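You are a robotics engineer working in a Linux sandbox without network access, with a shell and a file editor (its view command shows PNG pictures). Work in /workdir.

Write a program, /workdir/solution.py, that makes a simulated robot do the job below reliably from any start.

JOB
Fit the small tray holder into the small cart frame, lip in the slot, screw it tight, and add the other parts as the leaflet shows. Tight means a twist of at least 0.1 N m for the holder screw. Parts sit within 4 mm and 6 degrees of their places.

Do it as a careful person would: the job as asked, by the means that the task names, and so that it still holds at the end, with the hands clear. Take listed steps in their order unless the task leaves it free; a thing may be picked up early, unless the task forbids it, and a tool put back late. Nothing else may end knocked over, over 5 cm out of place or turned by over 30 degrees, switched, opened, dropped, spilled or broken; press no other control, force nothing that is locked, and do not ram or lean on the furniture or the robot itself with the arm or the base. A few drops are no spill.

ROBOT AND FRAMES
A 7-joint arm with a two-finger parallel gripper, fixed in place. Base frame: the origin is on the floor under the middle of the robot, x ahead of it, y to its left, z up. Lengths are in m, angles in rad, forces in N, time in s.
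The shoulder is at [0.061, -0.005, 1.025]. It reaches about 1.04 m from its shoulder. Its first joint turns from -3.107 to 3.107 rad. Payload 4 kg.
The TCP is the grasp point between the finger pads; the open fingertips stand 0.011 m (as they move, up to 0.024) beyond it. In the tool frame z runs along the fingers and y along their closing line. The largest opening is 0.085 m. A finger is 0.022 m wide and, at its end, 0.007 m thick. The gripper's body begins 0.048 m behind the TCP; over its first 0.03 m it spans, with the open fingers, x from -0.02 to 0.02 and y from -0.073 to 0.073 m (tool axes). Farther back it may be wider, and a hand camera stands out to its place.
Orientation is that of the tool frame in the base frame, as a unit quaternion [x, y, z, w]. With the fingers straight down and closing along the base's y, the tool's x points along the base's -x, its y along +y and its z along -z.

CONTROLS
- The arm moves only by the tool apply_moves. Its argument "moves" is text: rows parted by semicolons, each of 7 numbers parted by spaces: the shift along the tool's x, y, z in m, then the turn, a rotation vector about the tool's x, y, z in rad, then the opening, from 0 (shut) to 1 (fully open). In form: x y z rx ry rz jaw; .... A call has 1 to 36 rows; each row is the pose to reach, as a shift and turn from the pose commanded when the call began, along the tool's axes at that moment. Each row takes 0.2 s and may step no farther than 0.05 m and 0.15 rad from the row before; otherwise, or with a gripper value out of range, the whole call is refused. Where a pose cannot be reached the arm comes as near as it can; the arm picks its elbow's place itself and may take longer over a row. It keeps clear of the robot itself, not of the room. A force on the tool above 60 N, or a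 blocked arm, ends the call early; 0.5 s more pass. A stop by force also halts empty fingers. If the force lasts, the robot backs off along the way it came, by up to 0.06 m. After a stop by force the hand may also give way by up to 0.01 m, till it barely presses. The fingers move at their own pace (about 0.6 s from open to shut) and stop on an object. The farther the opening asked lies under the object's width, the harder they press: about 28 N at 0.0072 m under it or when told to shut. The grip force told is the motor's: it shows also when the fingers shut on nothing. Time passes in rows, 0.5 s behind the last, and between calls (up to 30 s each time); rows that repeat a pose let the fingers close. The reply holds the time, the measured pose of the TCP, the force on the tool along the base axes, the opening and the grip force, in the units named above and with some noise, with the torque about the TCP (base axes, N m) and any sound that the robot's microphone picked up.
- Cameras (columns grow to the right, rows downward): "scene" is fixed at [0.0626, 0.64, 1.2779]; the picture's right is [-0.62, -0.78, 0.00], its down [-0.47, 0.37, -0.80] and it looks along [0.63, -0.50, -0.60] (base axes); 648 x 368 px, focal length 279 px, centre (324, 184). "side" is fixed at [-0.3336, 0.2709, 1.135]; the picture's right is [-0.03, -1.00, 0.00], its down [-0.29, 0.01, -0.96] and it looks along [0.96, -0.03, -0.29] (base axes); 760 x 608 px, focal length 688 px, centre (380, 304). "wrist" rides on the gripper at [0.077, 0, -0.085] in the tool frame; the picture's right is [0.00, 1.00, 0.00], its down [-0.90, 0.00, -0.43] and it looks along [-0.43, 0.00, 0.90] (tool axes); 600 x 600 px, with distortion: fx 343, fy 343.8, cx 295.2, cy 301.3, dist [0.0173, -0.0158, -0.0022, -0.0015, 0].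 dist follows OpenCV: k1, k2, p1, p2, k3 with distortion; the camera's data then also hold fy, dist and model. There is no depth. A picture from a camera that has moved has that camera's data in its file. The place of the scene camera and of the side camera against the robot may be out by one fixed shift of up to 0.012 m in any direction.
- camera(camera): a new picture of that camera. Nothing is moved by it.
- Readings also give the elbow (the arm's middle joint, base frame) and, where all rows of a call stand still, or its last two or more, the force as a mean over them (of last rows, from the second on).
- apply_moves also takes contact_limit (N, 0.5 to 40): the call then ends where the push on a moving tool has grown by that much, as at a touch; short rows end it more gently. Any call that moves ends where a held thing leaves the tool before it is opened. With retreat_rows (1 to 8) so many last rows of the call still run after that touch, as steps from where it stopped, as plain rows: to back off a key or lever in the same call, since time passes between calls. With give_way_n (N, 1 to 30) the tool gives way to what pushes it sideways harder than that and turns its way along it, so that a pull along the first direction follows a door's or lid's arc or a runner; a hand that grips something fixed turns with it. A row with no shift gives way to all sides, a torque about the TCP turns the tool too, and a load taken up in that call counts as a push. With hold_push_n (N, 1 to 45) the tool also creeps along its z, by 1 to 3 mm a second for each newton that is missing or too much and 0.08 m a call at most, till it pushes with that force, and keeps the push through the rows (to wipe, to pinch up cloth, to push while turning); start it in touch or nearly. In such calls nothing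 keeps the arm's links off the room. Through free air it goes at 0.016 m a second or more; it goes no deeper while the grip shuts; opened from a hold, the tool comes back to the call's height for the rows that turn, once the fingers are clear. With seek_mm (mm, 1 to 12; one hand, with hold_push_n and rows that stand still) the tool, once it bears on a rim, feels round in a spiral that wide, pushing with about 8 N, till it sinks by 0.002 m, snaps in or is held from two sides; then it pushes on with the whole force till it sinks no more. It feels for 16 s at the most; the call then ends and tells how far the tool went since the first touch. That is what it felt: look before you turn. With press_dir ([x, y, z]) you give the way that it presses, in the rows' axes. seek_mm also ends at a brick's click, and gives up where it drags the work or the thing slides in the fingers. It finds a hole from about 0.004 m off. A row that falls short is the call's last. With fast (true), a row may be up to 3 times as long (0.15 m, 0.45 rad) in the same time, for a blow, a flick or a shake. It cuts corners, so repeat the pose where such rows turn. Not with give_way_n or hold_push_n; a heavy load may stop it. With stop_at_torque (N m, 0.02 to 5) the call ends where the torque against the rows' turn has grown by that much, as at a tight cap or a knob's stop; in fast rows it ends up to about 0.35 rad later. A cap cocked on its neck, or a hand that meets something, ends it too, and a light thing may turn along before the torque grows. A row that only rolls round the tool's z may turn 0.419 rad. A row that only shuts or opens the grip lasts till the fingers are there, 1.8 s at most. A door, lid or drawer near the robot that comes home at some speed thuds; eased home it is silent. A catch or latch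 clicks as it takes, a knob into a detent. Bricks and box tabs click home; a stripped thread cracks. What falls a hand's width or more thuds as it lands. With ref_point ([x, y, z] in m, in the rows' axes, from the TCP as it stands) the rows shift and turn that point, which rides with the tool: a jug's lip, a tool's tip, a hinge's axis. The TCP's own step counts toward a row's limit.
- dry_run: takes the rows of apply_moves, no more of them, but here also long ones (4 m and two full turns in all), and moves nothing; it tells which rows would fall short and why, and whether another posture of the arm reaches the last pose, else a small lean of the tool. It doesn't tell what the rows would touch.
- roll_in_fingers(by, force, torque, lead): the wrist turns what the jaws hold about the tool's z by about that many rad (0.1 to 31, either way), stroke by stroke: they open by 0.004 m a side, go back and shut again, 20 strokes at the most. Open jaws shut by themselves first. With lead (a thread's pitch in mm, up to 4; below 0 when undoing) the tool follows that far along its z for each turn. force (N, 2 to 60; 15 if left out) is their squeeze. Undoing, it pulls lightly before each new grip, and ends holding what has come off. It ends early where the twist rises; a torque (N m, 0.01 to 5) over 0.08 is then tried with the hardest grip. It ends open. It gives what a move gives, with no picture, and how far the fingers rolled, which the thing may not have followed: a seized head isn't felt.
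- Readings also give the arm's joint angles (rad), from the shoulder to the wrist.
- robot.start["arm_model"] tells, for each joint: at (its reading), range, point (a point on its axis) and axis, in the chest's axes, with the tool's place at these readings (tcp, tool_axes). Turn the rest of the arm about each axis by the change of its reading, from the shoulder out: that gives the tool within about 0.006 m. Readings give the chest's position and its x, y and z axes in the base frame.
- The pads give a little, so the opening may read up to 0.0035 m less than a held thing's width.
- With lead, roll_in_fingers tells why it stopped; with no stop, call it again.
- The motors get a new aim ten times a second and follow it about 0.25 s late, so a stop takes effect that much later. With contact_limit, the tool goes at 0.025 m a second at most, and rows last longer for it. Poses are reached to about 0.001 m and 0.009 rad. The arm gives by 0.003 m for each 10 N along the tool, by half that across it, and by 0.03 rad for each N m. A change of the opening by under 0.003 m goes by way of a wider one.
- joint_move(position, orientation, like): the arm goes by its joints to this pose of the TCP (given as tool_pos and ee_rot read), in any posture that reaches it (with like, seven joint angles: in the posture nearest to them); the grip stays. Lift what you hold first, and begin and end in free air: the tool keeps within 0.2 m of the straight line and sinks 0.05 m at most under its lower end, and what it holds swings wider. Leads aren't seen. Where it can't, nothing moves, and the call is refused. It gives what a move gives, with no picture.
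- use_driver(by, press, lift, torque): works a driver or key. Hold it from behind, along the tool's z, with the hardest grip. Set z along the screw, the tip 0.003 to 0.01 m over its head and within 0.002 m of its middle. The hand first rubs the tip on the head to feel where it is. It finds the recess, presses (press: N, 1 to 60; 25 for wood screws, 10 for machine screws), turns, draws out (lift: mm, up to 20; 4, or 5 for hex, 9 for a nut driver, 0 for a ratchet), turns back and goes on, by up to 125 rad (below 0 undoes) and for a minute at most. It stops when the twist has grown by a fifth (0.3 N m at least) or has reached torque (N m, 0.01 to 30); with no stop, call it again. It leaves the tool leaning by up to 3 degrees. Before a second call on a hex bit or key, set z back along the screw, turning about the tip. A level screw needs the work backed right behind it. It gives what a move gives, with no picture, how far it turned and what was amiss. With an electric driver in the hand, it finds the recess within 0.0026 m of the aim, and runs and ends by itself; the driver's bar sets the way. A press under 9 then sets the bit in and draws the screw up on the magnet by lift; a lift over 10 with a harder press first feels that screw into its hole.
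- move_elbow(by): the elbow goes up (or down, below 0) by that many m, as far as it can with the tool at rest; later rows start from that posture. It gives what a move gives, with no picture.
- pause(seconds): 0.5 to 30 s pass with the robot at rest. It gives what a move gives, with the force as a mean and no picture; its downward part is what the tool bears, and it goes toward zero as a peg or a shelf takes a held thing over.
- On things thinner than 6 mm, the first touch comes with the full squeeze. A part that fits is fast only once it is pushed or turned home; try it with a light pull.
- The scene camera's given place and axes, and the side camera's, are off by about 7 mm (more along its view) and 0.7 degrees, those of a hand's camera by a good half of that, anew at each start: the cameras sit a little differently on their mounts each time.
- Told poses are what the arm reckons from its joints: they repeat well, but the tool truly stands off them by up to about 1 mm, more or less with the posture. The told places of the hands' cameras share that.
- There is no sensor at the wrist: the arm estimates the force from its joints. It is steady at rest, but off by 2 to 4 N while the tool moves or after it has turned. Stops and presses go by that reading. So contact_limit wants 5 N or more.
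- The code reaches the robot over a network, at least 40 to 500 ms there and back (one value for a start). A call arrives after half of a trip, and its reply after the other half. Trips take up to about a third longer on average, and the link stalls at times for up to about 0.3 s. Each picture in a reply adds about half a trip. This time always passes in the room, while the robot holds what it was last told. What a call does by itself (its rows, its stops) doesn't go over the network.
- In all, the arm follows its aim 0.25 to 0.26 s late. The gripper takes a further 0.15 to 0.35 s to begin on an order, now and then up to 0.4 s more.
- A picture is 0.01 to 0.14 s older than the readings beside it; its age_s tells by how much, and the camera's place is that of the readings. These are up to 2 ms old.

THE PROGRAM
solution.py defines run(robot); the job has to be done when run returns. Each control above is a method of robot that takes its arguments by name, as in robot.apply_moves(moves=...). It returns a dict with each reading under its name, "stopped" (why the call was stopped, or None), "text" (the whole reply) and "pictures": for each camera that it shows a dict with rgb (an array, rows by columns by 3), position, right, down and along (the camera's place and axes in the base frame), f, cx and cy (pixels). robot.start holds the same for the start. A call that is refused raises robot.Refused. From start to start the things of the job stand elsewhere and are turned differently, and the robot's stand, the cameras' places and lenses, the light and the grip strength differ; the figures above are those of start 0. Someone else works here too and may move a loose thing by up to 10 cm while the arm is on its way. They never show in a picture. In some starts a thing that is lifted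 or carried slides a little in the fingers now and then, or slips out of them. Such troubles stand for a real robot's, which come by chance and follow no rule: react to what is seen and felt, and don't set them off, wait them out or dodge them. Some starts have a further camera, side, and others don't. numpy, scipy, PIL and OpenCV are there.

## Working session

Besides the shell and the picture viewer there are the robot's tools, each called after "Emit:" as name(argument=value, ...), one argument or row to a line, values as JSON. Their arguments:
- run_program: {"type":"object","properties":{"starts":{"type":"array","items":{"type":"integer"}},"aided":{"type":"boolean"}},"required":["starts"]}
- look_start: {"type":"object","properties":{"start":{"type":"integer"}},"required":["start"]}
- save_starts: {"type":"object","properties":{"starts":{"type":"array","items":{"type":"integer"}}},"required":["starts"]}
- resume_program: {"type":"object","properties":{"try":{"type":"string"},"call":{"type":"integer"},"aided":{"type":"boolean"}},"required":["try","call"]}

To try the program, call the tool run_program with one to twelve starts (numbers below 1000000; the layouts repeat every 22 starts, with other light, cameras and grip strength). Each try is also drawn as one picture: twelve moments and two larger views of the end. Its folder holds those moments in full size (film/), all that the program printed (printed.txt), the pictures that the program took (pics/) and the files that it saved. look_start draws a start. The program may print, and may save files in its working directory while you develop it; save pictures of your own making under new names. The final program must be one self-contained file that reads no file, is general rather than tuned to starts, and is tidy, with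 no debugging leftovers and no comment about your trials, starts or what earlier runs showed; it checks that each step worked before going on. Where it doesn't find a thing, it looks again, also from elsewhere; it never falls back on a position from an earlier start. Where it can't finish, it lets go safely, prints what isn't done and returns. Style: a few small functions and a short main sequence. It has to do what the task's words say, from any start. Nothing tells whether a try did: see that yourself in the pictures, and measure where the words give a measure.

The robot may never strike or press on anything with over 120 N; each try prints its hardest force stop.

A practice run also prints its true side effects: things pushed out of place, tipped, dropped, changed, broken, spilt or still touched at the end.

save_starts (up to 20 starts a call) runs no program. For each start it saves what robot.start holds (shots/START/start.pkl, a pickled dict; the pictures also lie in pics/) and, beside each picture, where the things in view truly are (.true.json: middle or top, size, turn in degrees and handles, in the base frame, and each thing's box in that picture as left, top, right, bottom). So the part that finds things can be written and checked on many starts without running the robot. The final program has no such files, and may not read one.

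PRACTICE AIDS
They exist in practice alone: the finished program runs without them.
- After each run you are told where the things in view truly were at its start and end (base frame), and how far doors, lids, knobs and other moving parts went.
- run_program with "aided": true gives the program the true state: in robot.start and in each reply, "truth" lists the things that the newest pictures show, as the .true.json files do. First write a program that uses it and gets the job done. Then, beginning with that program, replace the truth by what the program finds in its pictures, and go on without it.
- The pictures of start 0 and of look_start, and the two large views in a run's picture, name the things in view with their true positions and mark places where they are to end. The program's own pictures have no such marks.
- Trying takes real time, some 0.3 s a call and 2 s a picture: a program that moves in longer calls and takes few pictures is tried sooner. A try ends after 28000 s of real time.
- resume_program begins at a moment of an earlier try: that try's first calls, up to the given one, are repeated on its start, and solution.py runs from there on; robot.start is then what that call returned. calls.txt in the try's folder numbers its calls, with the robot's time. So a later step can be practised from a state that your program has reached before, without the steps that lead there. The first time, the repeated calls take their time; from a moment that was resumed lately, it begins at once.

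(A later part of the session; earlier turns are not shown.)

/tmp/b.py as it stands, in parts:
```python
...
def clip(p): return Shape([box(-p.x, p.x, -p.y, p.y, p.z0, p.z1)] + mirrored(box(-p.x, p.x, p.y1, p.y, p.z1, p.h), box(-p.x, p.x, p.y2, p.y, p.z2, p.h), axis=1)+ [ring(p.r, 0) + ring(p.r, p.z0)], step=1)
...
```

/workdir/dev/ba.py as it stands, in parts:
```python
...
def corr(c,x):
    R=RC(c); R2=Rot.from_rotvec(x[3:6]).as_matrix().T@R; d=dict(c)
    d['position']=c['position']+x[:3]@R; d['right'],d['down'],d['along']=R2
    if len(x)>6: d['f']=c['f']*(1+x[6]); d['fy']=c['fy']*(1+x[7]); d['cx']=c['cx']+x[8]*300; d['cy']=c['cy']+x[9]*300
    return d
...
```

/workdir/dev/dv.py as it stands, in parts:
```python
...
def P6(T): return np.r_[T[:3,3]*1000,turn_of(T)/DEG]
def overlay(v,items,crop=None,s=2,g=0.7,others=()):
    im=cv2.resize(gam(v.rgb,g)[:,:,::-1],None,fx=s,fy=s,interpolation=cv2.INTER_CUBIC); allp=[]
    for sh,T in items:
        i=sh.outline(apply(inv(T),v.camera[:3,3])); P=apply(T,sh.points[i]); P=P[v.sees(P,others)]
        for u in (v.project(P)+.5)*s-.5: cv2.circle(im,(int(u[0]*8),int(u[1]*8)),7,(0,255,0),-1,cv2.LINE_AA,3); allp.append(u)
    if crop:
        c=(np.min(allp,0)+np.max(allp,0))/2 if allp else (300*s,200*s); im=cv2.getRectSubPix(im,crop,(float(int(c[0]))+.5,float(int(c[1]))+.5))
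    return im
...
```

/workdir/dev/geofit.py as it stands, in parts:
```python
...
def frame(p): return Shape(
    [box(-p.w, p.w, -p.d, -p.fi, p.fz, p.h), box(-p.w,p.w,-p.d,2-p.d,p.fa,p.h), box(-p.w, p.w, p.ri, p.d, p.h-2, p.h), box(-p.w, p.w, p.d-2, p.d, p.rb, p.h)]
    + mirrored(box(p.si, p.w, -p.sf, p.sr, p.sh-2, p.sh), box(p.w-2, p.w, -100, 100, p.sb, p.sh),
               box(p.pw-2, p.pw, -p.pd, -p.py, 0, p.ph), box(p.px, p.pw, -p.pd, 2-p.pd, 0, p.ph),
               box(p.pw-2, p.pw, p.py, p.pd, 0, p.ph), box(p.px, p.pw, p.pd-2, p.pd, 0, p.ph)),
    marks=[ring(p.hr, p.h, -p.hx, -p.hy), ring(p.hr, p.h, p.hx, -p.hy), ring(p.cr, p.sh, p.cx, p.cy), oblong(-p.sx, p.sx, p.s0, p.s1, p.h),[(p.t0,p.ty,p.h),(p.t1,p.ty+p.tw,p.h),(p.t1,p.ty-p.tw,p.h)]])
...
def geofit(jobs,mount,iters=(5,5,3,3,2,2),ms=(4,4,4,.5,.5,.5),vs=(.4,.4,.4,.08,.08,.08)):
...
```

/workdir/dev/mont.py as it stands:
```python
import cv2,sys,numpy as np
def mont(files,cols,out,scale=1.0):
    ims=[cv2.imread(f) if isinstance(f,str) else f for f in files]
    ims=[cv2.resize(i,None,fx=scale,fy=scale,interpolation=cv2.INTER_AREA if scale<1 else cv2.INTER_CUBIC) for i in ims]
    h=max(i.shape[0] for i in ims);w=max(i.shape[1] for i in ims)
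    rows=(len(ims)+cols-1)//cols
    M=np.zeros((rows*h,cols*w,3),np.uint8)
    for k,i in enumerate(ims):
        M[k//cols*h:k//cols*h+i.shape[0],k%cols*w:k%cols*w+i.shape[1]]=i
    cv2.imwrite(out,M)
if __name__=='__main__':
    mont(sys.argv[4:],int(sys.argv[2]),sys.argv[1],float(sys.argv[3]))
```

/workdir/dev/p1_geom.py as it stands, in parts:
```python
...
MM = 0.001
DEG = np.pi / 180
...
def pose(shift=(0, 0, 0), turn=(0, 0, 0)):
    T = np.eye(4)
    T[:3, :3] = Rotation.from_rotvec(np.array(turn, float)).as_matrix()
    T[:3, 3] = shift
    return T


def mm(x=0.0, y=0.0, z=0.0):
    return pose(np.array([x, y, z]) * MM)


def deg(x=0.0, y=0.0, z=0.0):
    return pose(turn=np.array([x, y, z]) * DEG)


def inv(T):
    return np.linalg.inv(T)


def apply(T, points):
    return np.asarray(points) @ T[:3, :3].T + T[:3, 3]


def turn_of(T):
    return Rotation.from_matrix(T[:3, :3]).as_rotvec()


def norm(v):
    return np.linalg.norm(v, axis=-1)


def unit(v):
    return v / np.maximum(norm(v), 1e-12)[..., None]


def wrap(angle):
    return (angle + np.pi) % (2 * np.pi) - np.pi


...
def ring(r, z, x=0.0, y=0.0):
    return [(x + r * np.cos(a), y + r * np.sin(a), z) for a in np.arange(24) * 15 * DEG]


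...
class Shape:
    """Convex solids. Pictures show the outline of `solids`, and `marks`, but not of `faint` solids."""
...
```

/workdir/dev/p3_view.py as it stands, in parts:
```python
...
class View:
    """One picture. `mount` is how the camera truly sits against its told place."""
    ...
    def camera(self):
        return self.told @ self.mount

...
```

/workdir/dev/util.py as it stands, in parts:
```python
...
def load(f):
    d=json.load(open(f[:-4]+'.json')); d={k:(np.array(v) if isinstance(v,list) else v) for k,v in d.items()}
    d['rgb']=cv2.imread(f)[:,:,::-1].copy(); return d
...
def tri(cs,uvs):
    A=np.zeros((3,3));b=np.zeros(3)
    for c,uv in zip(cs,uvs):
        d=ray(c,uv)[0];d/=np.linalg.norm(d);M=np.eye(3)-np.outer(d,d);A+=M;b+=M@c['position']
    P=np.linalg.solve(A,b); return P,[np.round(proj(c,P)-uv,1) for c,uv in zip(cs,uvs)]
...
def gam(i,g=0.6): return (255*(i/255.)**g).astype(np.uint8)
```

Emit:
run_program(
  starts=[10],
  aided=true,
)

```text
start 10: the program ran to its end; ended at 76 s after 47 calls; force stops 0; side effects: none; picture: runs/008_start10/film.png
truly, at the start (base frame, m): small tray holder middle [0.406, 0.334, 0.769], turned -85.0 degrees; grease cup middle [0.37, -0.215, 0.755], turned 115.0 degrees; foil insert middle [0.32, -0.361, 0.756], turned -65.0 degrees; small drip tray middle [0.575, -0.264, 0.763], turned 178.0 degrees; drain strainer middle [0.622, 0.126, 0.754], turned 5.0 degrees; holder screw middle [0.327, 0.092, 0.751], turned 14.0 degrees; holder screw middle [0.488, 0.088, 0.751], turned 43.0 degrees; hose clip middle [0.745, 0.313, 0.757], turned 63.0 degrees; grease catcher leaflet middle [0.818, 0.044, 0.873], turned -90.0 degrees
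truly, at the end (base frame, m): small tray holder middle [0.406, 0.334, 0.769], turned -85.0 degrees; grease cup middle [0.37, -0.215, 0.755], turned 115.0 degrees; foil insert middle [0.32, -0.361, 0.756], turned -65.0 degrees; small drip tray middle [0.575, -0.264, 0.763], turned 178.0 degrees; holder screw middle [0.327, 0.092, 0.751], turned 14.0 degrees; holder screw middle [0.488, 0.088, 0.751], turned 43.0 degrees; hose clip middle [0.745, 0.313, 0.757], turned 63.0 degrees; grease catcher leaflet middle [0.818, 0.044, 0.873], turned -90.0 degrees
. 0. 0.] 1 0 {} -> [-0.5 -0.4  0.3] [-0.  2. -1.] [0.0, 2.4, -1.5]
[0.3 0.  0. ] [0. 0. 0.] 1 0 {} -> [-0.4  0.6  0.2] [-0.  2. -1.] [-0.3, 1.7, -0.9]
[0.  0.3 0. ] [0. 0. 0.] 1 1 {} -> [0.3 0.3 0.1] [-0.  2. -1.] [0.0, 1.9, -0.6]
[0.  0.3 0. ] [0. 0. 0.] 1 1 {} -> [-0.  -0.2  0.2] [-0.  2. -1.] [1.0, 2.5, -0.7]
[0.  0.3 0. ] [0. 0. 0.] 1 1 {} -> [-0.1  0.1  0.2] [-0.  2. -1.] [0.8, 2.5, -0.6]
[0.  0.3 0. ] [0. 0. 0.] 1 1 {} -> [-0.3  0.3  0.2] [-0.  2. -1.] [0.7, 2.4, -0.7]
[0.  0.3 0. ] [0. 0. 0.] 1 1 {} -> [0.4 0.2 0.1] [-0.  2. -1.] [1.3, 1.8, -0.4]
[0.  0.  0.3] [0. 0. 0.] 1 0 {} -> [0.4 0.3 0.4] [-0.  2. -1.] [1.6, 1.9, -0.5]
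[0.  0.  0.3] [0. 0. 0.] 1 0 {} -> [ 0.3  0.2 -0.3] [-0.  2. -1.] [2.0, 2.3, -0.1]
[0.  0.  0.3] [0. 0. 0.] 1 0 {} -> [0.4 0.2 0.1] [-0.  2. -1.] [2.4, 2.3, -0.3]
[0.  0.  0.3] [0. 0. 0.] 1 0 {} -> [0.4 0.2 0.4] [-0.  2. -1.] [2.2, 2.2, -0.5]
[0.  0.  0.3] [0. 0. 0.] 1 0 {} -> [ 0.5  0.1 -0.3] [-0.  2. -1.] [1.3, 3.2, -0.4]
[0.3 0.  3. ] [0. 0. 0.] 1 0 {} -> [ 0.1 -0.   0.5] [-0.  2. -1.] [1.9, 2.8, -0.6]
[0.3 0.  3. ] [0. 0. 0.] 1 0 {} -> [ 0.2 -0.2 -0.2] [-0.  2. -1.] [1.4, 2.9, -1.2]
[0.3 0.  3. ] [0. 0. 0.] 1 0 {} -> [-0.  -0.3 -0.4] [-0.  2. -1.] [2.1, 4.7, -1.5]
[0.3 0.  3. ] [0. 0. 0.] 1 0 {} -> [-0.4 -0.2 -0.3] [-0.  2. -1.] [1.2, 4.4, -1.5]
[0. 0. 0.] [0.004 0.    0.   ] 1 0 {} -> [-0.3 -0.2 -0. ] [-4.  0. -1.] [1.2, 4.4, -1.2]
[0. 0. 0.] [0.004 0.    0.   ] 1 0 {} -> [0.  0.3 0.1] [0. 0. 1.] [0.7, 4.1, -1.3]
[0. 0. 0.] [0.004 0.    0.   ] 1 0 {} -> [-0.2  0.4  0.4] [-3. -2.  1.] [0.5, 4.9, -1.5]
[0. 0. 0.] [0. 0. 1.] 8 0 {} -> [-0.2 -0.2 -0.1] [ 4.  1. -5.] [-0.4, 2.8, -0.3]
[ 0.  0. 10.] [0. 0. 0.] 1 0 {} -> [-0.1  0.   0.1] [ 4.  1. -1.] [1.3, 5.3, 1.8]
[ 0.  0. 10.] [0. 0. 0.] 1 0 {} -> [-0.3 -0.1 -0.6] [ 4.  1. -1.] [1.3, 5.0, -1.7]
[0. 0. 0.] [ 0.  0. -1.] 8 0 {} -> [-0.2  0.2  0.2] [2. 4. 1.] [1.5, 2.9, -1.2]
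[ 0.  0. 10.] [0. 0. 0.] 1 0 {} -> [-0.2 -0.1 -0.8] [ 2.  4. -3.] [0.4, 3.2, 0.6]
[ 0.  0. 10.] [0. 0. 0.] 1 0 {} -> [-0.1  0.  -0.3] [ 2.  4. -3.] [1.0, 4.5, 0.8]
[ 0.  0. 10.] [0. 0. 0.] 5 0 {'contact_limit': 8} -> [-0.3  0.1 -0.2] [ 2.  4. -3.] [-0.2, -1.2, -1.7]
[  0. 150. -50.] [0. 0. 0.] 5 0 {} -> [-0.2 -0.6  0.4] [ 3.  4. -3.] [-1.0, -0.3, -0.8]
[ 0.  0. 30.] [0. 0. 0.] 3 0 {} -> [-0.1 -0.5 -0.2] [ 1.  5. -3.] [-1.4, -1.6, -1.0]
[   0. -150.  -30.] [0. 0. 0.] 5 0 {} -> [-0.5 -0.4 -0. ] [-1. -1. -3.] [-2.5, 0.2, -0.5]
[ 0.  0. 30.] [0. 0. 0.] 3 0 {} -> [-0.3  0.9 -0. ] [ 2.  4. -3.] [-1.1, -1.0, -3.0]
```

```bash
cd /workdir
cat > dev/exp.py <<'E'
def heading(T):
    q=Rotation.from_matrix(T[:3,:3]@np.diag([1.,-1,-1])).as_quat(); return wrap(2*np.arctan2(q[2],q[3]))
def az(T): return np.arctan2(T[1,3]+0.005,T[0,3]-0.061)
def down(h): return deg(z=h)@deg(x=180)
class Arm:
    def __init__(s,robot):
        s.r=robot; s.aim=None; s.read(robot.start if 'tool_pos' in robot.start else robot.pause(seconds=0.5)); s.w=s.o['grip_width'] if s.o['gripper_force']<2 else 0
    def read(s,o):
        s.o=o; s.at=pose(o['tool_pos'],Rotation.from_quat(o['ee_rot']).as_rotvec())
        if s.aim is None: s.aim=s.at
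        d=np.clip(s.aim[:3,3]-s.at[:3,3],-.0006,.0006); r=np.clip(turn_of(inv(s.at)@s.aim),-.006,.006)
        s.aim=pose(d)@s.at@pose(turn=r); return o
    def rows(s,poses,**kw):
        rel=[inv(s.aim)@T for T in poses]; s.aim=poses[-1]
        return s.read(s.r.apply_moves(moves=';'.join(' '.join('%.6f'%v for v in (*T[:3,3],*turn_of(T),min(1,s.w/.085))) for T in rel),**kw))
    def go(s,G,step=0.035,say=False,**kw):
        for _ in range(8):
            A=s.aim; h0=heading(A);h1=heading(G); t0=turn_of(inv(down(h0/DEG))@A); t1=turn_of(inv(down(h1/DEG))@G)
            q7=s.o['joint angles'][6]; h0=az(A)+q7+wrap(h0-az(A)-q7); h1=az(G)+wrap(h1-az(G))
            if abs(wrap(h1-h0))<0.05: h1=h0+wrap(h1-h0)
            n=max(1,int(np.ceil(max(norm(G[:3,3]-A[:3,3])/step,np.hypot(h1-h0,norm(t1-t0))/0.125))))
            poses=[pose(A[:3,3]+(G[:3,3]-A[:3,3])*u)@down((h0+(h1-h0)*u)/DEG)@pose(turn=t0+(t1-t0)*u) for u in np.arange(1,n+1)/n]
            o=s.rows(poses[:22],**kw)
            if n<=22 or o['stopped']: break
        e=s.at[:3,3]-G[:3,3]
        if say or o['stopped'] or norm(e)>.0015: s.say('go err %s'%np.round(e*1000,1))
        return o
    def say(s,t=''):
        o=s.o; print(t,'pos',np.round(apply(inv(F),s.at[:3,3])*1000,1),'F',o['ft_force'],o['wrist_torque'],'w',o['grip_width'],o['gripper_force'],{k:v for k,v in o.items() if v is not None and k not in ('text','truth','pictures','elbow','chest axes','chest position','joint angles','ee_rot',"joints allow a turn about the tool's z of",'tool_pos','ft_force','wrist_torque','grip_width','gripper_force','mean force','stops so far')})
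    def jaw(s,w,say=True):
        s.w=w*MM; s.rows([s.aim])
        if say: s.say('jaw %s'%w)
    def home(s,G):
        a=az(G); s.aim=G; s.read(s.r.joint_move(position=G[:3,3].tolist(),orientation=Rotation.from_matrix(G[:3,:3]).as_quat().tolist(),like=[float(a),0.3,0,1.4,0,1.4,float(wrap(heading(G)-a))]))
    def over(s,G,z=0.93):
        s.go(mm(z=max(0,z-s.aim[2,3])*1000)@s.aim); s.go(mm(z=(z-G[2,3])*1000)@G)
    def truth(s,*names):
        o=s.r.camera(camera='wrist')
        for t in o.get('truth',[]):
            if any(n in t['name'] for n in names): print('   T',t['name'],np.round(apply(inv(F),t['centre'])*1000),'yaw',t['yaw']+90,'tilt',t['tilt'])
        return o
F=mm(479.9,44.24,740)@deg(z=-90.03)
E
cat > dev/mk.sh <<'E'
cat /workdir/dev/p1_geom.py /workdir/dev/exp.py - > /workdir/solution.py
E
sh dev/mk.sh <<'E'
def run(robot):
    a=Arm(robot); a.home(mm(450,40,1000)@down(0)); a.jaw(24)
    G=mm(488,88,740+15.5+24.5)@down(-90); a.over(G); a.go(mm(z=15)@G); a.truth('r screw'); a.go(G,.005,True); a.jaw(0); a.truth('r screw')
    G=mm(320,-110,780)@down(-90); a.over(G); a.truth('r screw'); a.go(mm(z=5)@G); a.go(mm(z=0.3)@G,.002,True); a.jaw(24); a.over(G); a.truth('r screw')
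    H=mm(410.36,335.08,740)@deg(z=-85.35); g=mm(0,79.2,41+24.4)@down(0)
    a.jaw(14); a.over(H@g); a.go(mm(z=20)@H@g); a.go(H@g,.005,True); a.jaw(0); a.truth('tray holder')
    a.go(mm(z=30)@H@g,.005,True); a.truth('tray holder')
    a.over(H@g,.95); a.truth('tray holder'); a.read(robot.pause(seconds=10)); a.truth('tray holder')
    G=F@mm(z=46)@g; a.over(G,.95); a.truth('tray holder'); a.go(mm(z=25)@G,.01,True); a.truth('tray holder'); robot.camera(camera='side'); robot.pause(seconds=.5)
E
```

```text
(no output)
```

Emit:
run_program(
  starts=[10],
  aided=true,
)

```text
start 10: the program ran to its end; ended at 67 s after 39 calls; force stops 0; side effects: none; picture: runs/009_start10/film.png
truly, at the start (base frame, m): small tray holder middle [0.406, 0.334, 0.769], turned -85.0 degrees; grease cup middle [0.37, -0.215, 0.755], turned 115.0 degrees; foil insert middle [0.32, -0.361, 0.756], turned -65.0 degrees; small drip tray middle [0.575, -0.264, 0.763], turned 178.0 degrees; drain strainer middle [0.622, 0.126, 0.754], turned 5.0 degrees; holder screw middle [0.327, 0.092, 0.751], turned 14.0 degrees; holder screw middle [0.488, 0.088, 0.751], turned 43.0 degrees; hose clip middle [0.745, 0.313, 0.757], turned 63.0 degrees; grease catcher leaflet middle [0.818, 0.044, 0.873], turned -90.0 degrees
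truly, at the end (base frame, m): small tray holder middle [0.458, 0.26, 0.769], turned -92.0 degrees; grease cup middle [0.37, -0.215, 0.755], turned 115.0 degrees; foil insert middle [0.32, -0.361, 0.756], turned -65.0 degrees; small drip tray middle [0.575, -0.264, 0.763], turned 178.0 degrees; drain strainer middle [0.622, 0.126, 0.754], turned 5.0 degrees; holder screw middle [0.327, 0.092, 0.751], turned 14.0 degrees; holder screw middle [0.31, -0.108, 0.744], turned 72.0 degrees; hose clip middle [0.745, 0.313, 0.757], turned 63.0 degrees; grease catcher leaflet middle [0.818, 0.044, 0.873], turned -90.0 degrees
jaw 24 pos [  4.1 -29.7 259.7] F [-0.1, 4.4, 0.6] [-0.55, -0.48, 0.0] w 0.0235 0.0 {'clock': 10.6}
   T holder screw [ -48. -153.   11.] yaw 104.0 tilt 0
   T holder screw [-44.   8.  11.] yaw 133.0 tilt 0
go err [ 0.4 -0.1 -0.3] pos [-43.7   8.5  39.7] F [1.4, 3.2, -0.4] [-0.42, -0.1, 0.01] w 0.0235 0.1 {'clock': 18.2}
jaw 0 pos [-43.7   8.5  39.9] F [1.2, 3.3, 0.3] [-0.36, -0.19, 0.04] w 0.0109 25.0 {'clock': 19.5}
   T holder screw [ -48. -153.   11.] yaw 104.0 tilt 0
   T holder screw [-44.   8.  11.] yaw 133.0 tilt 1
   T holder screw [ -48. -153.   11.] yaw 104.0 tilt 0
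   T holder screw [ 154. -160.  161.] yaw 133.0 tilt 1
go err [-0.2  0.   0. ] pos [ 154.3 -160.    40.3] F [-0.6, 3.1, -1.1] [-0.34, -0.42, 0.06] w 0.0109 24.5 {'clock': 27.6}
jaw 24 pos [ 154.3 -159.9   40.4] F [-0.1, 2.9, -0.8] [-0.28, -0.37, 0.01] w 0.0249 0.0 {'clock': 28.9}
   T holder screw [ -48. -153.   11.] yaw 104.0 tilt 0
   T holder screw [ 152. -170.    4.] yaw 162.0 tilt 81
jaw 14 pos [ 154.1 -160.   190. ] F [0.1, 2.0, 0.7] [-0.14, -0.27, -0.06] w 0.0137 0.0 {'clock': 33.3}
go err [ 0.1 -0.1 -0.3] pos [-297.2    9.3   65.1] F [0.7, 1.7, -0.8] [-0.06, -0.21, -0.02] w 0.0137 0.0 {'clock': 40.8}
jaw 0 pos [-297.1    9.1   65. ] F [-0.4, 1.8, -0.7] [-0.25, -0.24, -0.01] w 0.002 19.5 {'clock': 42.1}
   T small tray holder [-290.  -73.   29.] yaw 5.0 tilt 0
go err [ 0.1 -0.4 -0.1] pos [-296.9    9.3   95.3] F [1.3, 3.1, -4.6] [-0.33, -0.43, -0.28] w 0.0039 21.7 {'clock': 44.5}
   T small tray holder [-290.  -69.   44.] yaw 5.0 tilt 10
go err [ 0.9 -1.1 -0.7] pos [-296.2   10.1  209.3] F [-1.4, 2.6, -6.8] [-0.29, -0.81, -0.05] w 0.0045 22.1 {'clock': 46.4}
   T small tray holder [-290.  -67.  157.] yaw 5.0 tilt 12
   T small tray holder [-290.  -67.  156.] yaw 5.0 tilt 12
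go err [-5.4 19.  -0.2] pos [-19.   73.8 209.8] F [0.9, 1.1, 0.1] [-0.16, -0.22, 0.01] w 0.0 20.7 {'stopped': 'stopped in row 9: the held thing left the tool; the commanded pose is now the measured one', 'clock': 62.3, 'stopped in row 9': 'the held thing left the tool; the commanded pose is now the measured one'}
   T small tray holder [-216.  -22.   29.] yaw -2.0 tilt 0
go err [-0.9  4.3 -0.4] pos [ -4.3  78.3 136. ] F [-0.7, 3.7, -0.5] [-0.37, -0.39, -0.03] w 0.0 20.3 {'clock': 65.0}
   T small tray holder [-216.  -22.   29.] yaw -2.0 tilt 0
```

```bash
cd /workdir
cat > /tmp/b.py <<'E'
__name__='x'
exec(open('/workdir/dev/geofit.py').read())
import util,ba
mount=pose(np.array([3.56,-0.22,4.38])*MM,np.array([.46,.12,-.21])*DEG)
fs=sorted(glob.glob('runs/005_start10/pics/*wrist.png'))[1:]
V=[View(load(f),mount) for f in fs]
for v in V: v.rgb=v.rgb[:365]
cs=[ba.corr(load(f),np.r_[mount[:3,3],turn_of(mount)]) for f in fs]
def T(pts):
    cc=[];uv=[]
    for base,x,y in pts:
        cc.append(cs[base+int(y//420)*3+int(x//630)]);uv.append(((x%630+.5)/1.05-.5,(y%420+.5)/1.05-.5))
    P,e=util.tri(cc,uv); print(P*1000,np.abs(e).max()); return P
a=T([(0,58,92),(0,1740,348),(0,456,700),(9,521,759),(9,1293,872)])
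b=T([(0,1785,359),(0,492,709),(9,539,695),(9,1302,963)])
c=T([(0,1825,370),(0,525,718),(9,557,629),(9,1310,1038)])
d=T([(0,1862,380),(0,557,726),(9,576,558),(9,1317,1102)])
e=T([(9,549,506),(9,1364,1144)]);f=T([(9,471,794),(0,1718,315),(0,101,127),(0,438,678)])
ex=unit(a-d);B=pose([*((e+f)/2+np.cross(UP,ex)*.025)[:2],.74],[0,0,np.arctan2(ex[1],ex[0])]);print(apply(inv(B),[a,b,c,d,e,f])*1000)
q=apply(inv(B),[a,b,c,d,e,f])*1000
def block(p): return Shape([box(-p.x,p.x,-p.y,p.y,0,p.h)],marks=[ring(p.r0,p.h,p.x0),ring(p.r1,p.h,p.x1),ring(p.r2,p.h,p.x2),ring(p.r2,p.h,p.x3),rim(p.x,p.y,p.h)])
bp=dict(x=abs(q[4,0]),y=25,h=q[:4,2].mean(),r0=10,r1=4.2,r2=3.3,x0=q[0,0],x1=q[1,0],x2=q[2,0],x3=q[3,0])
jobs=[[block,bp,B,[V[i] for i in (0,2,3,7,12,17,18)],()]]
geofit(jobs,mount,(6,5,4,3,3,2,2,2),ms=(1e-3,)*6); print(P6(inv(mm(479.9,44.24,740)@deg(z=-90.03))@jobs[0][2]))
E
python3 /tmp/b.py
```

```text
[580.25 251.73 754.08] 1.2
[579.64 301.5  755.75] 2.4
[578.99 347.02 758.32] 4.1
[577.52 389.86 761.55] 4.9
[781.75 555.28 340.5 ] 1.8
[553.77 217.33 751.25] 4.4
[[ 132.82 -115.11   14.08]
 [  83.05 -114.74   15.75]
 [  37.53 -114.49   18.32]
 [  -5.34 -115.11   21.55]
 [-166.69   92.34 -399.5 ]
 [ 166.69 -142.27   11.25]]
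mount [ 3.56 -0.22  4.38  0.46  0.12 -0.21]
block [692.6  385.7  740.86   0.     0.   -89.69] [ nan  nan 0.39 0.12 0.    nan 0.  ] 
    x=166.8 y=26.9 h=18.5 r0=11.4 r1=2.6 r2=0.7 x0=133.1 x1=83.0 x2=38.2 x3=-5.6 
    view rms [0.01 0.02 0.01 0.01 0.   0.  ]
[-341.57  212.52    0.86    0.      0.      0.34]
numpy/_core/fromnumeric.py:3860: RuntimeWarning: Mean of empty slice.
  return _methods._mean(a, axis=axis, dtype=dtype,
numpy/_core/_methods.py:144: RuntimeWarning: invalid value encountered in scalar divide
  ret = ret.dtype.type(ret / rcount)
```

```bash
cd /workdir; python3 - <<'E'
s=open('/tmp/b.py').read()
i=s.index('a=T(');j=s.index('def block')
s=s[:i]+'B=mm(580,317,740)@deg(z=-89.5)\n'+s[j:]
i=s.index('bp=dict');j=s.index('jobs=')
s=s[:i]+'bp=dict(x=100,y=25,h=14,r0=9.5,r1=4.2,r2=3.3,x0=65,x1=15,x2=-30,x3=-73)\n'+s[j:]
s=s.replace('(6,5,4,3,3,2,2,2)','(8,8,8,6,5,4,3,3,2,2,2)')
s+='''S=block(NS(**bp)),jobs[0][2]
mont([overlay(V[i],[S],(450,600),2) for i in (2,12,17,18)],4,'/tmp/m.png')'''
open('/tmp/b.py','w').write(s)
E
python3 /tmp/b.py
```

```text
mount [ 3.56 -0.22  4.38  0.46  0.12 -0.21]
block [580.5  319.52 740.86   0.    -0.   -90.18] [0.85 0.83 0.96 0.86 1.   1.   1.  ] 
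    x=100.4 y=26.3 h=13.1 r0=9.8 r1=4.2 r2=2.9 x0=67.9 x1=17.9 x2=-28.1 x3=-72.2 
    view rms [0.06 0.07 0.09 0.02 0.02 0.01]
[-275.33  100.45    0.86    0.      0.     -0.15]
```

View /tmp/m.png

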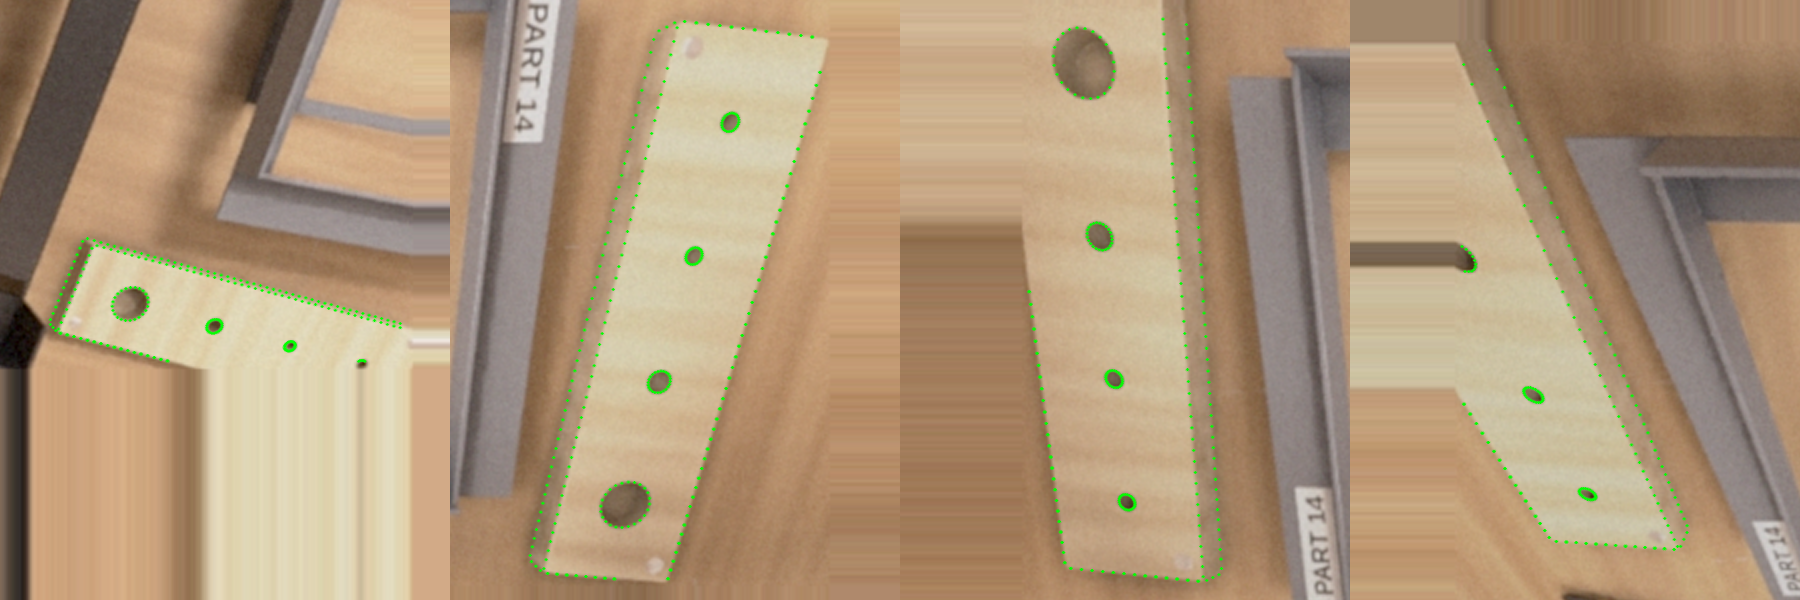

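```bash
cd /workdir
cat >> dev/p2_shapes.py <<'E'
BLOCK = Shape(marks=[rim(100.3, 26.3, 14), ring(9.8, 14, 68), ring(4.2, 14, 18), ring(3, 14, -28), ring(3, 14, -72)],
              faint=[box(-100, 100, -26, 26, 0, 14)])
E
sh dev/mk.sh <<'E'
def run(robot):
    a=Arm(robot); a.home(mm(450,40,1000)@down(0)); a.jaw(24)
    G=mm(488,88,740+15.5+24.5)@down(-90); a.over(G); a.go(mm(z=15)@G); a.go(G,.005,True); a.jaw(0)
    G=F@mm(-275.3-28.1,100.5,14+40)@down(90); a.over(G); a.go(mm(z=3)@G); a.truth('r screw'); a.say('above')
    a.rows([a.aim]*3,hold_push_n=6,seek_mm=3); a.say('seek'); a.truth('r screw'); a.jaw(24); a.over(G); a.truth('r screw')
    H=mm(410.36,335.08,740)@deg(z=-85.35); g=mm(0,91.2,33.5+24.1)@down(0)
    a.jaw(42); a.over(H@g); a.go(mm(z=25)@H@g); a.go(H@g,.005,True); a.jaw(0); a.truth('tray holder')
    a.go(mm(z=30)@H@g,.005,True); a.truth('tray holder')
    a.over(H@g,.93); a.truth('tray holder')
    G=F@mm(z=46)@g; a.over(G,.93); a.truth('tray holder'); a.go(mm(z=20)@G,.01,True); a.truth('tray holder')
    a.go(mm(z=3)@G,.002,True,contact_limit=8); a.truth('tray holder'); a.jaw(36); a.over(G); a.truth('tray holder')
    a.go(F@mm(0,-99+60,180)@down(-90+20)); a.truth('tray holder'); robot.pause(seconds=.5)
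E
```

```text
(no output)
```

Emit:
run_program(
  starts=[10],
  aided=true,
)

```text
start 10: the program ran to its end; ended at 75 s after 43 calls; force stops 0; side effects: none; picture: runs/010_start10/film.png
truly, at the start (base frame, m): small tray holder middle [0.406, 0.334, 0.769], turned -85.0 degrees; grease cup middle [0.37, -0.215, 0.755], turned 115.0 degrees; foil insert middle [0.32, -0.361, 0.756], turned -65.0 degrees; small drip tray middle [0.575, -0.264, 0.763], turned 178.0 degrees; drain strainer middle [0.622, 0.126, 0.754], turned 5.0 degrees; holder screw middle [0.327, 0.092, 0.751], turned 14.0 degrees; holder screw middle [0.488, 0.088, 0.751], turned 43.0 degrees; hose clip middle [0.745, 0.313, 0.757], turned 63.0 degrees; grease catcher leaflet middle [0.818, 0.044, 0.873], turned -90.0 degrees
truly, at the end (base frame, m): small tray holder middle [0.476, 0.044, 0.816], turned -90.0 degrees; grease cup middle [0.37, -0.215, 0.755], turned 115.0 degrees; foil insert middle [0.32, -0.361, 0.756], turned -65.0 degrees; small drip tray middle [0.575, -0.264, 0.763], turned 178.0 degrees; holder screw middle [0.327, 0.092, 0.751], turned 14.0 degrees; holder screw middle [0.578, 0.346, 0.755], turned 134.0 degrees; hose clip middle [0.745, 0.313, 0.757], turned 63.0 degrees; grease catcher leaflet middle [0.818, 0.044, 0.873], turned -90.0 degrees
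39.9] F [1.0, 4.3, 0.4] [-0.6, -0.22, 0.18] w 0.0109 25.0 {'clock': 19.7}
   T holder screw [ -48. -153.   11.] yaw 104.0 tilt 0
   T holder screw [-303.   99.   28.] yaw 223.0 tilt 2
above pos [-303.8  100.4   57.4] F [1.0, 4.3, 0.9] [-0.48, -0.31, -0.09] w 0.0109 24.6 {'clock': 26.3}
seek pos [-301.   101.5   43.7] F [0.3, 2.6, 0.3] [-0.37, -0.28, -0.12] w 0.0109 24.7 {'stopped': 'stopped in row 3: it sank and bears again, or is held from two sides; the commanded pose is now the measured one', 'clock': 36.0, 'the tool went since the first touch': [0.0007, -0.0019, -0.0005], 'stopped in row 3': 'it sank and bears again, or is held from two sides; the commanded pose is now the measured one'}
   T holder screw [ -48. -153.   11.] yaw 104.0 tilt 0
   T holder screw [-302.  100.   15.] yaw 224.0 tilt 7
jaw 24 pos [-300.9  101.5   43.6] F [0.1, 2.8, -0.7] [-0.39, -0.39, -0.08] w 0.0235 0.0 {'clock': 37.7}
   T holder screw [ -48. -153.   11.] yaw 104.0 tilt 0
   T holder screw [-302.   98.   15.] yaw 224.0 tilt 0
jaw 42 pos [-302.9  100.7  189.3] F [1.7, 3.2, -2.0] [-0.36, -0.14, -0.04] w 0.0417 0.0 {'clock': 42.1}
go err [ 0.5  0.  -0.5] pos [-298.3   21.7   57.1] F [1.1, 2.9, -0.2] [-0.31, -0.22, 0.06] w 0.0417 0.1 {'clock': 49.5}
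jaw 0 pos [-298.2   21.3   57.5] F [0.2, 2.5, -0.2] [-0.21, -0.27, 0.04] w 0.026 25.3 {'clock': 51.3}
   T small tray holder [-290.  -73.   29.] yaw 5.0 tilt 0
go err [0.3 0.5 0.3] pos [-298.8   21.5   87.9] F [0.1, 2.6, -5.5] [-0.23, -0.63, -0.16] w 0.026 25.2 {'clock': 53.8}
   T small tray holder [-290.  -73.   58.] yaw 5.0 tilt 1
   T small tray holder [-289.  -73.  160.] yaw 5.0 tilt 0
go err [1.7 0.3 0. ] pos [ -0.3  92.9 190. ] F [1.3, 1.9, -4.2] [-0.27, -0.42, -0.08] w 0.026 25.0 {'clock': 60.2}
   T small tray holder [  0.  -2. 161.] yaw 0.0 tilt 0
go err [ 0.7  0.1 -0.1] pos [-1.000e-01  9.190e+01  1.235e+02] F [1.3, 4.4, -2.1] [-0.58, -0.42, -0.03] w 0.026 24.8 {'clock': 62.6}
   T small tray holder [ 0. -3. 94.] yaw 0.0 tilt 1
go err [0.6 0.6 2.5] pos [ -0.6  91.8 109.1] F [-0.1, 1.4, -1.9] [-0.01, -0.68, 0.08] w 0.026 24.8 {'clock': 65.5}
   T small tray holder [ 0. -3. 79.] yaw 0.0 tilt 1
jaw 36 pos [ -0.3  91.6 109.2] F [-0.5, -0.3, -1.0] [0.09, -0.11, -0.09] w 0.0356 0.0 {'clock': 68.1}
go err [-0.3 -0.1 -1.8] pos [1.000e-01 9.090e+01 1.882e+02] F [0.7, -2.6, -3.3] [0.36, 0.17, -0.16] w 0.0356 0.0 {'clock': 69.4}
   T small tray holder [ 0. -4. 76.] yaw 0.0 tilt 0
   T small tray holder [ 0. -4. 76.] yaw 0.0 tilt 0
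```

```bash
cd /workdir; cat > /tmp/b.py <<'E'
exec(open('/workdir/dev/dv.py').read())
mount=pose(np.array([3.56,-0.22,4.38])*MM,np.array([.46,.12,-.21])*DEG)
fs=sorted(glob.glob('runs/010_start10/pics/*wrist.png'))[1:]
I=[cv2.imread(f) for f in fs]
mont([cv2.resize(gam(I[0][250:450,200:400]),None,fx=3,fy=3,interpolation=cv2.INTER_CUBIC),gam(I[7],.8),gam(I[-1],.8)],3,'/tmp/m.png')
V=[View(load(f),mount) for f in fs]
for v in V: v.rgb=v.rgb[:340]
F=mm(479.9,44.24,740)@deg(z=-90.03)
for i in (-2,-1):
    H,s=fit(HOLDER,F@mm(z=46),[V[i]],others=[(FRAME,F)],reaches=(4,3,2,2)); F2,s2=fit(FRAME,F,[V[i]],others=[(HOLDER,H)],reaches=(4,3,2,2)); print(P6(inv(F)@H),s,P6(inv(F)@F2),s2)
E
python3 /tmp/b.py; tail -3 runs/010_start10/calls.txt
```

```text
[-0.02  0.23 46.   -0.    0.    0.19] 0.7817589576547231 [-0.02 -0.42 -0.    0.    0.   -0.03] 0.9196787148594378
[-0.08  1.05 46.   -0.    0.    0.28] 0.6988416988416989 [0.07 0.19 0.   0.   0.   0.05] 0.8622448979591837
41 73.4 s apply_moves
42 73.6 s camera
43 75.0 s pause
```

View /tmp/m.png

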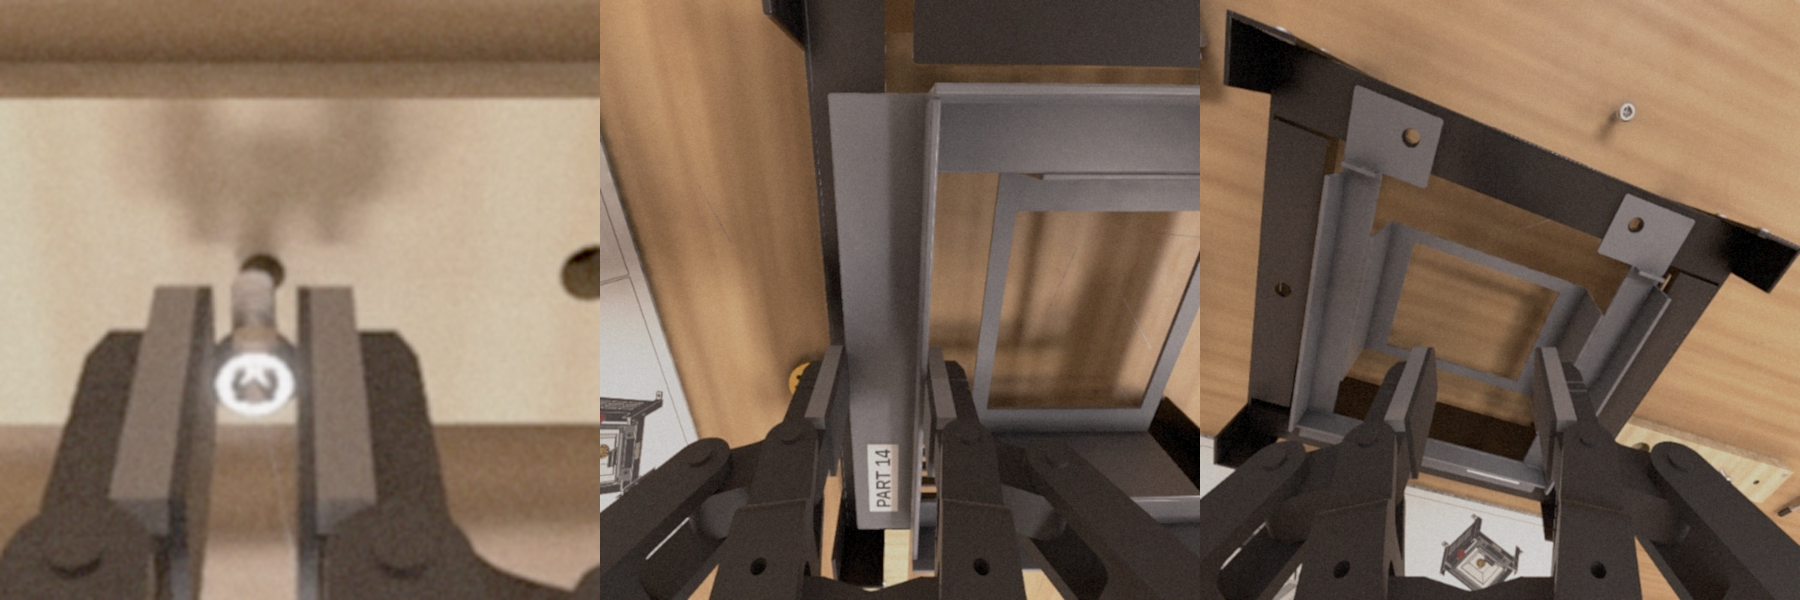

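```bash
cd /workdir
sh dev/mk.sh <<'E'
def run(robot):
    a=Arm(robot); a.jaw(24)
    G=mm(327.6,92,740+17.5+24.5)@down(0); a.over(G); a.go(mm(z=15)@G); a.go(G,.005,True); a.jaw(0)
    G=F@mm(-58,-99,86+42)@down(0); a.over(G); a.go(mm(z=3)@G); a.truth('r screw'); a.say('above')
    a.go(mm(z=-12)@G,.001,True,contact_limit=6); a.truth('r screw')
    a.read(robot.roll_in_fingers(by=6.3,force=15,torque=0.2,lead=1.0)); a.say('roll'); print(a.o['text']); a.truth('r screw')
    for k in range(2):
        a.read(robot.roll_in_fingers(by=25,force=15,torque=0.2,lead=1.0)); a.say('roll'); a.truth('r screw')
    robot.pause(seconds=.5)
E
```

```text
(no output)
```

Emit:
resume_program(
  try="010_start10",
  call=43,
  aided=true,
)

```text
start 10: the program ran to its end; ended at 261 s after 20 calls; force stops 0; side effects: none; picture: runs/011_start10/film.png
truly, at the start (base frame, m): small tray holder middle [0.406, 0.334, 0.769], turned -85.0 degrees; grease cup middle [0.37, -0.215, 0.755], turned 115.0 degrees; foil insert middle [0.32, -0.361, 0.756], turned -65.0 degrees; small drip tray middle [0.575, -0.264, 0.763], turned 178.0 degrees; drain strainer middle [0.622, 0.126, 0.754], turned 5.0 degrees; holder screw middle [0.327, 0.092, 0.751], turned 14.0 degrees; holder screw middle [0.488, 0.088, 0.751], turned 43.0 degrees; hose clip middle [0.745, 0.313, 0.757], turned 63.0 degrees; grease catcher leaflet middle [0.818, 0.044, 0.873], turned -90.0 degrees
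truly, at the end (base frame, m): small tray holder middle [0.476, 0.044, 0.816], turned -90.0 degrees; grease cup middle [0.37, -0.215, 0.755], turned 115.0 degrees; foil insert middle [0.32, -0.361, 0.756], turned -65.0 degrees; small drip tray middle [0.575, -0.264, 0.763], turned 178.0 degrees; holder screw middle [0.38, 0.102, 0.821], turned -168.0 degrees; hose clip middle [0.745, 0.313, 0.757], turned 63.0 degrees; cross screwdriver middle [0.528, 0.497, 0.755], turned -18.0 degrees; grease catcher leaflet middle [0.818, 0.044, 0.873], turned -90.0 degrees
jaw 24 pos [  0.2 -38.8 179.7] F [-0.9, -2.6, 0.3] [0.5, 0.09, -0.03] w 0.0235 0.1 {'clock': 76.3}
go err [-0.5  0.   0.4] pos [ -47.7 -152.8   42.4] F [-1.3, 0.2, -3.0] [0.1, -0.32, -0.04] w 0.0235 0.0 {'clock': 86.3}
jaw 0 pos [ -47.7 -153.    42.3] F [-1.4, -0.2, -3.7] [0.16, -0.4, 0.0] w 0.0104 24.7 {'clock': 87.6}
   T holder screw [ -58. -100.  100.] yaw 14.0 tilt 1
above pos [-58.3 -98.8 131.2] F [-0.2, -1.3, -2.3] [0.25, -0.12, -0.16] w 0.0104 24.7 {'clock': 94.0}
go err [-0.1  0.2  3.4] pos [-58.2 -99.1 119.4] F [-1.1, -1.1, 0.2] [0.05, -0.04, -0.03] w 0.0104 24.7 {'stopped': "stopped in row 15: the force on the tool changed by as much as was asked; the commanded pose now lies on the row's line, as far along as the tool got", 'clock': 98.0, 'stopped in row 15': "the force on the tool changed by as much as was asked; the commanded pose now lies on the row's line, as far along as the tool got"}
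   T holder screw [ -58. -100.   88.] yaw 14.0 tilt 1
roll pos [-57.5 -99.5 117.5] F [-0.8, -0.3, -0.5] [0.06, -0.03, -0.04] w 0.0165 0.1 {'clock': 131.3, 'fingers rolled': 6.301, 'strokes': 4}
clock: 131.3
tool_pos: [0.3804, 0.1018, 0.8575]
ee_rot: [-0.702, 0.712, 0.001, 0.001]
ft_force: [-0.8, -0.3, -0.5]
mean force: [-0.96, -0.41, -0.62]
wrist_torque: [0.06, -0.03, -0.04]
grip_width: 0.0165
gripper_force: 0.1
joint angles: [0.787, 0.4, 0.634, 2.157, -0.377, 0.691, -1.482]
elbow: [0.1831, 0.1139, 1.4109]
chest position: [-0.0001, 0.0001, 1.0246]
chest axes: [[1.0, 0.0, 0.0], [0.0, 1.0, 0.0], [0.0, 0.0, 1.0]]
fingers rolled: 6.301
strokes: 4
   T holder screw [ -58. -100.   85.] yaw 24.0 tilt 0
roll pos [-57.4 -99.7 115.1] F [-1.2, -3.4, -0.3] [0.33, 0.28, 0.11] w 0.0171 0.1 {'clock': 192.2, 'fingers rolled': 14.661, 'strokes': 6}
   T holder screw [ -58. -100.   83.] yaw 265.0 tilt 0
roll pos [-57.4 -99.3 113.6] F [-1.7, -5.6, 0.7] [0.56, 0.27, 0.08] w 0.0165 0.1 {'clock': 259.6, 'fingers rolled': 12.566, 'strokes': 6}
   T holder screw [ -58. -100.   81.] yaw -78.0 tilt 0
```

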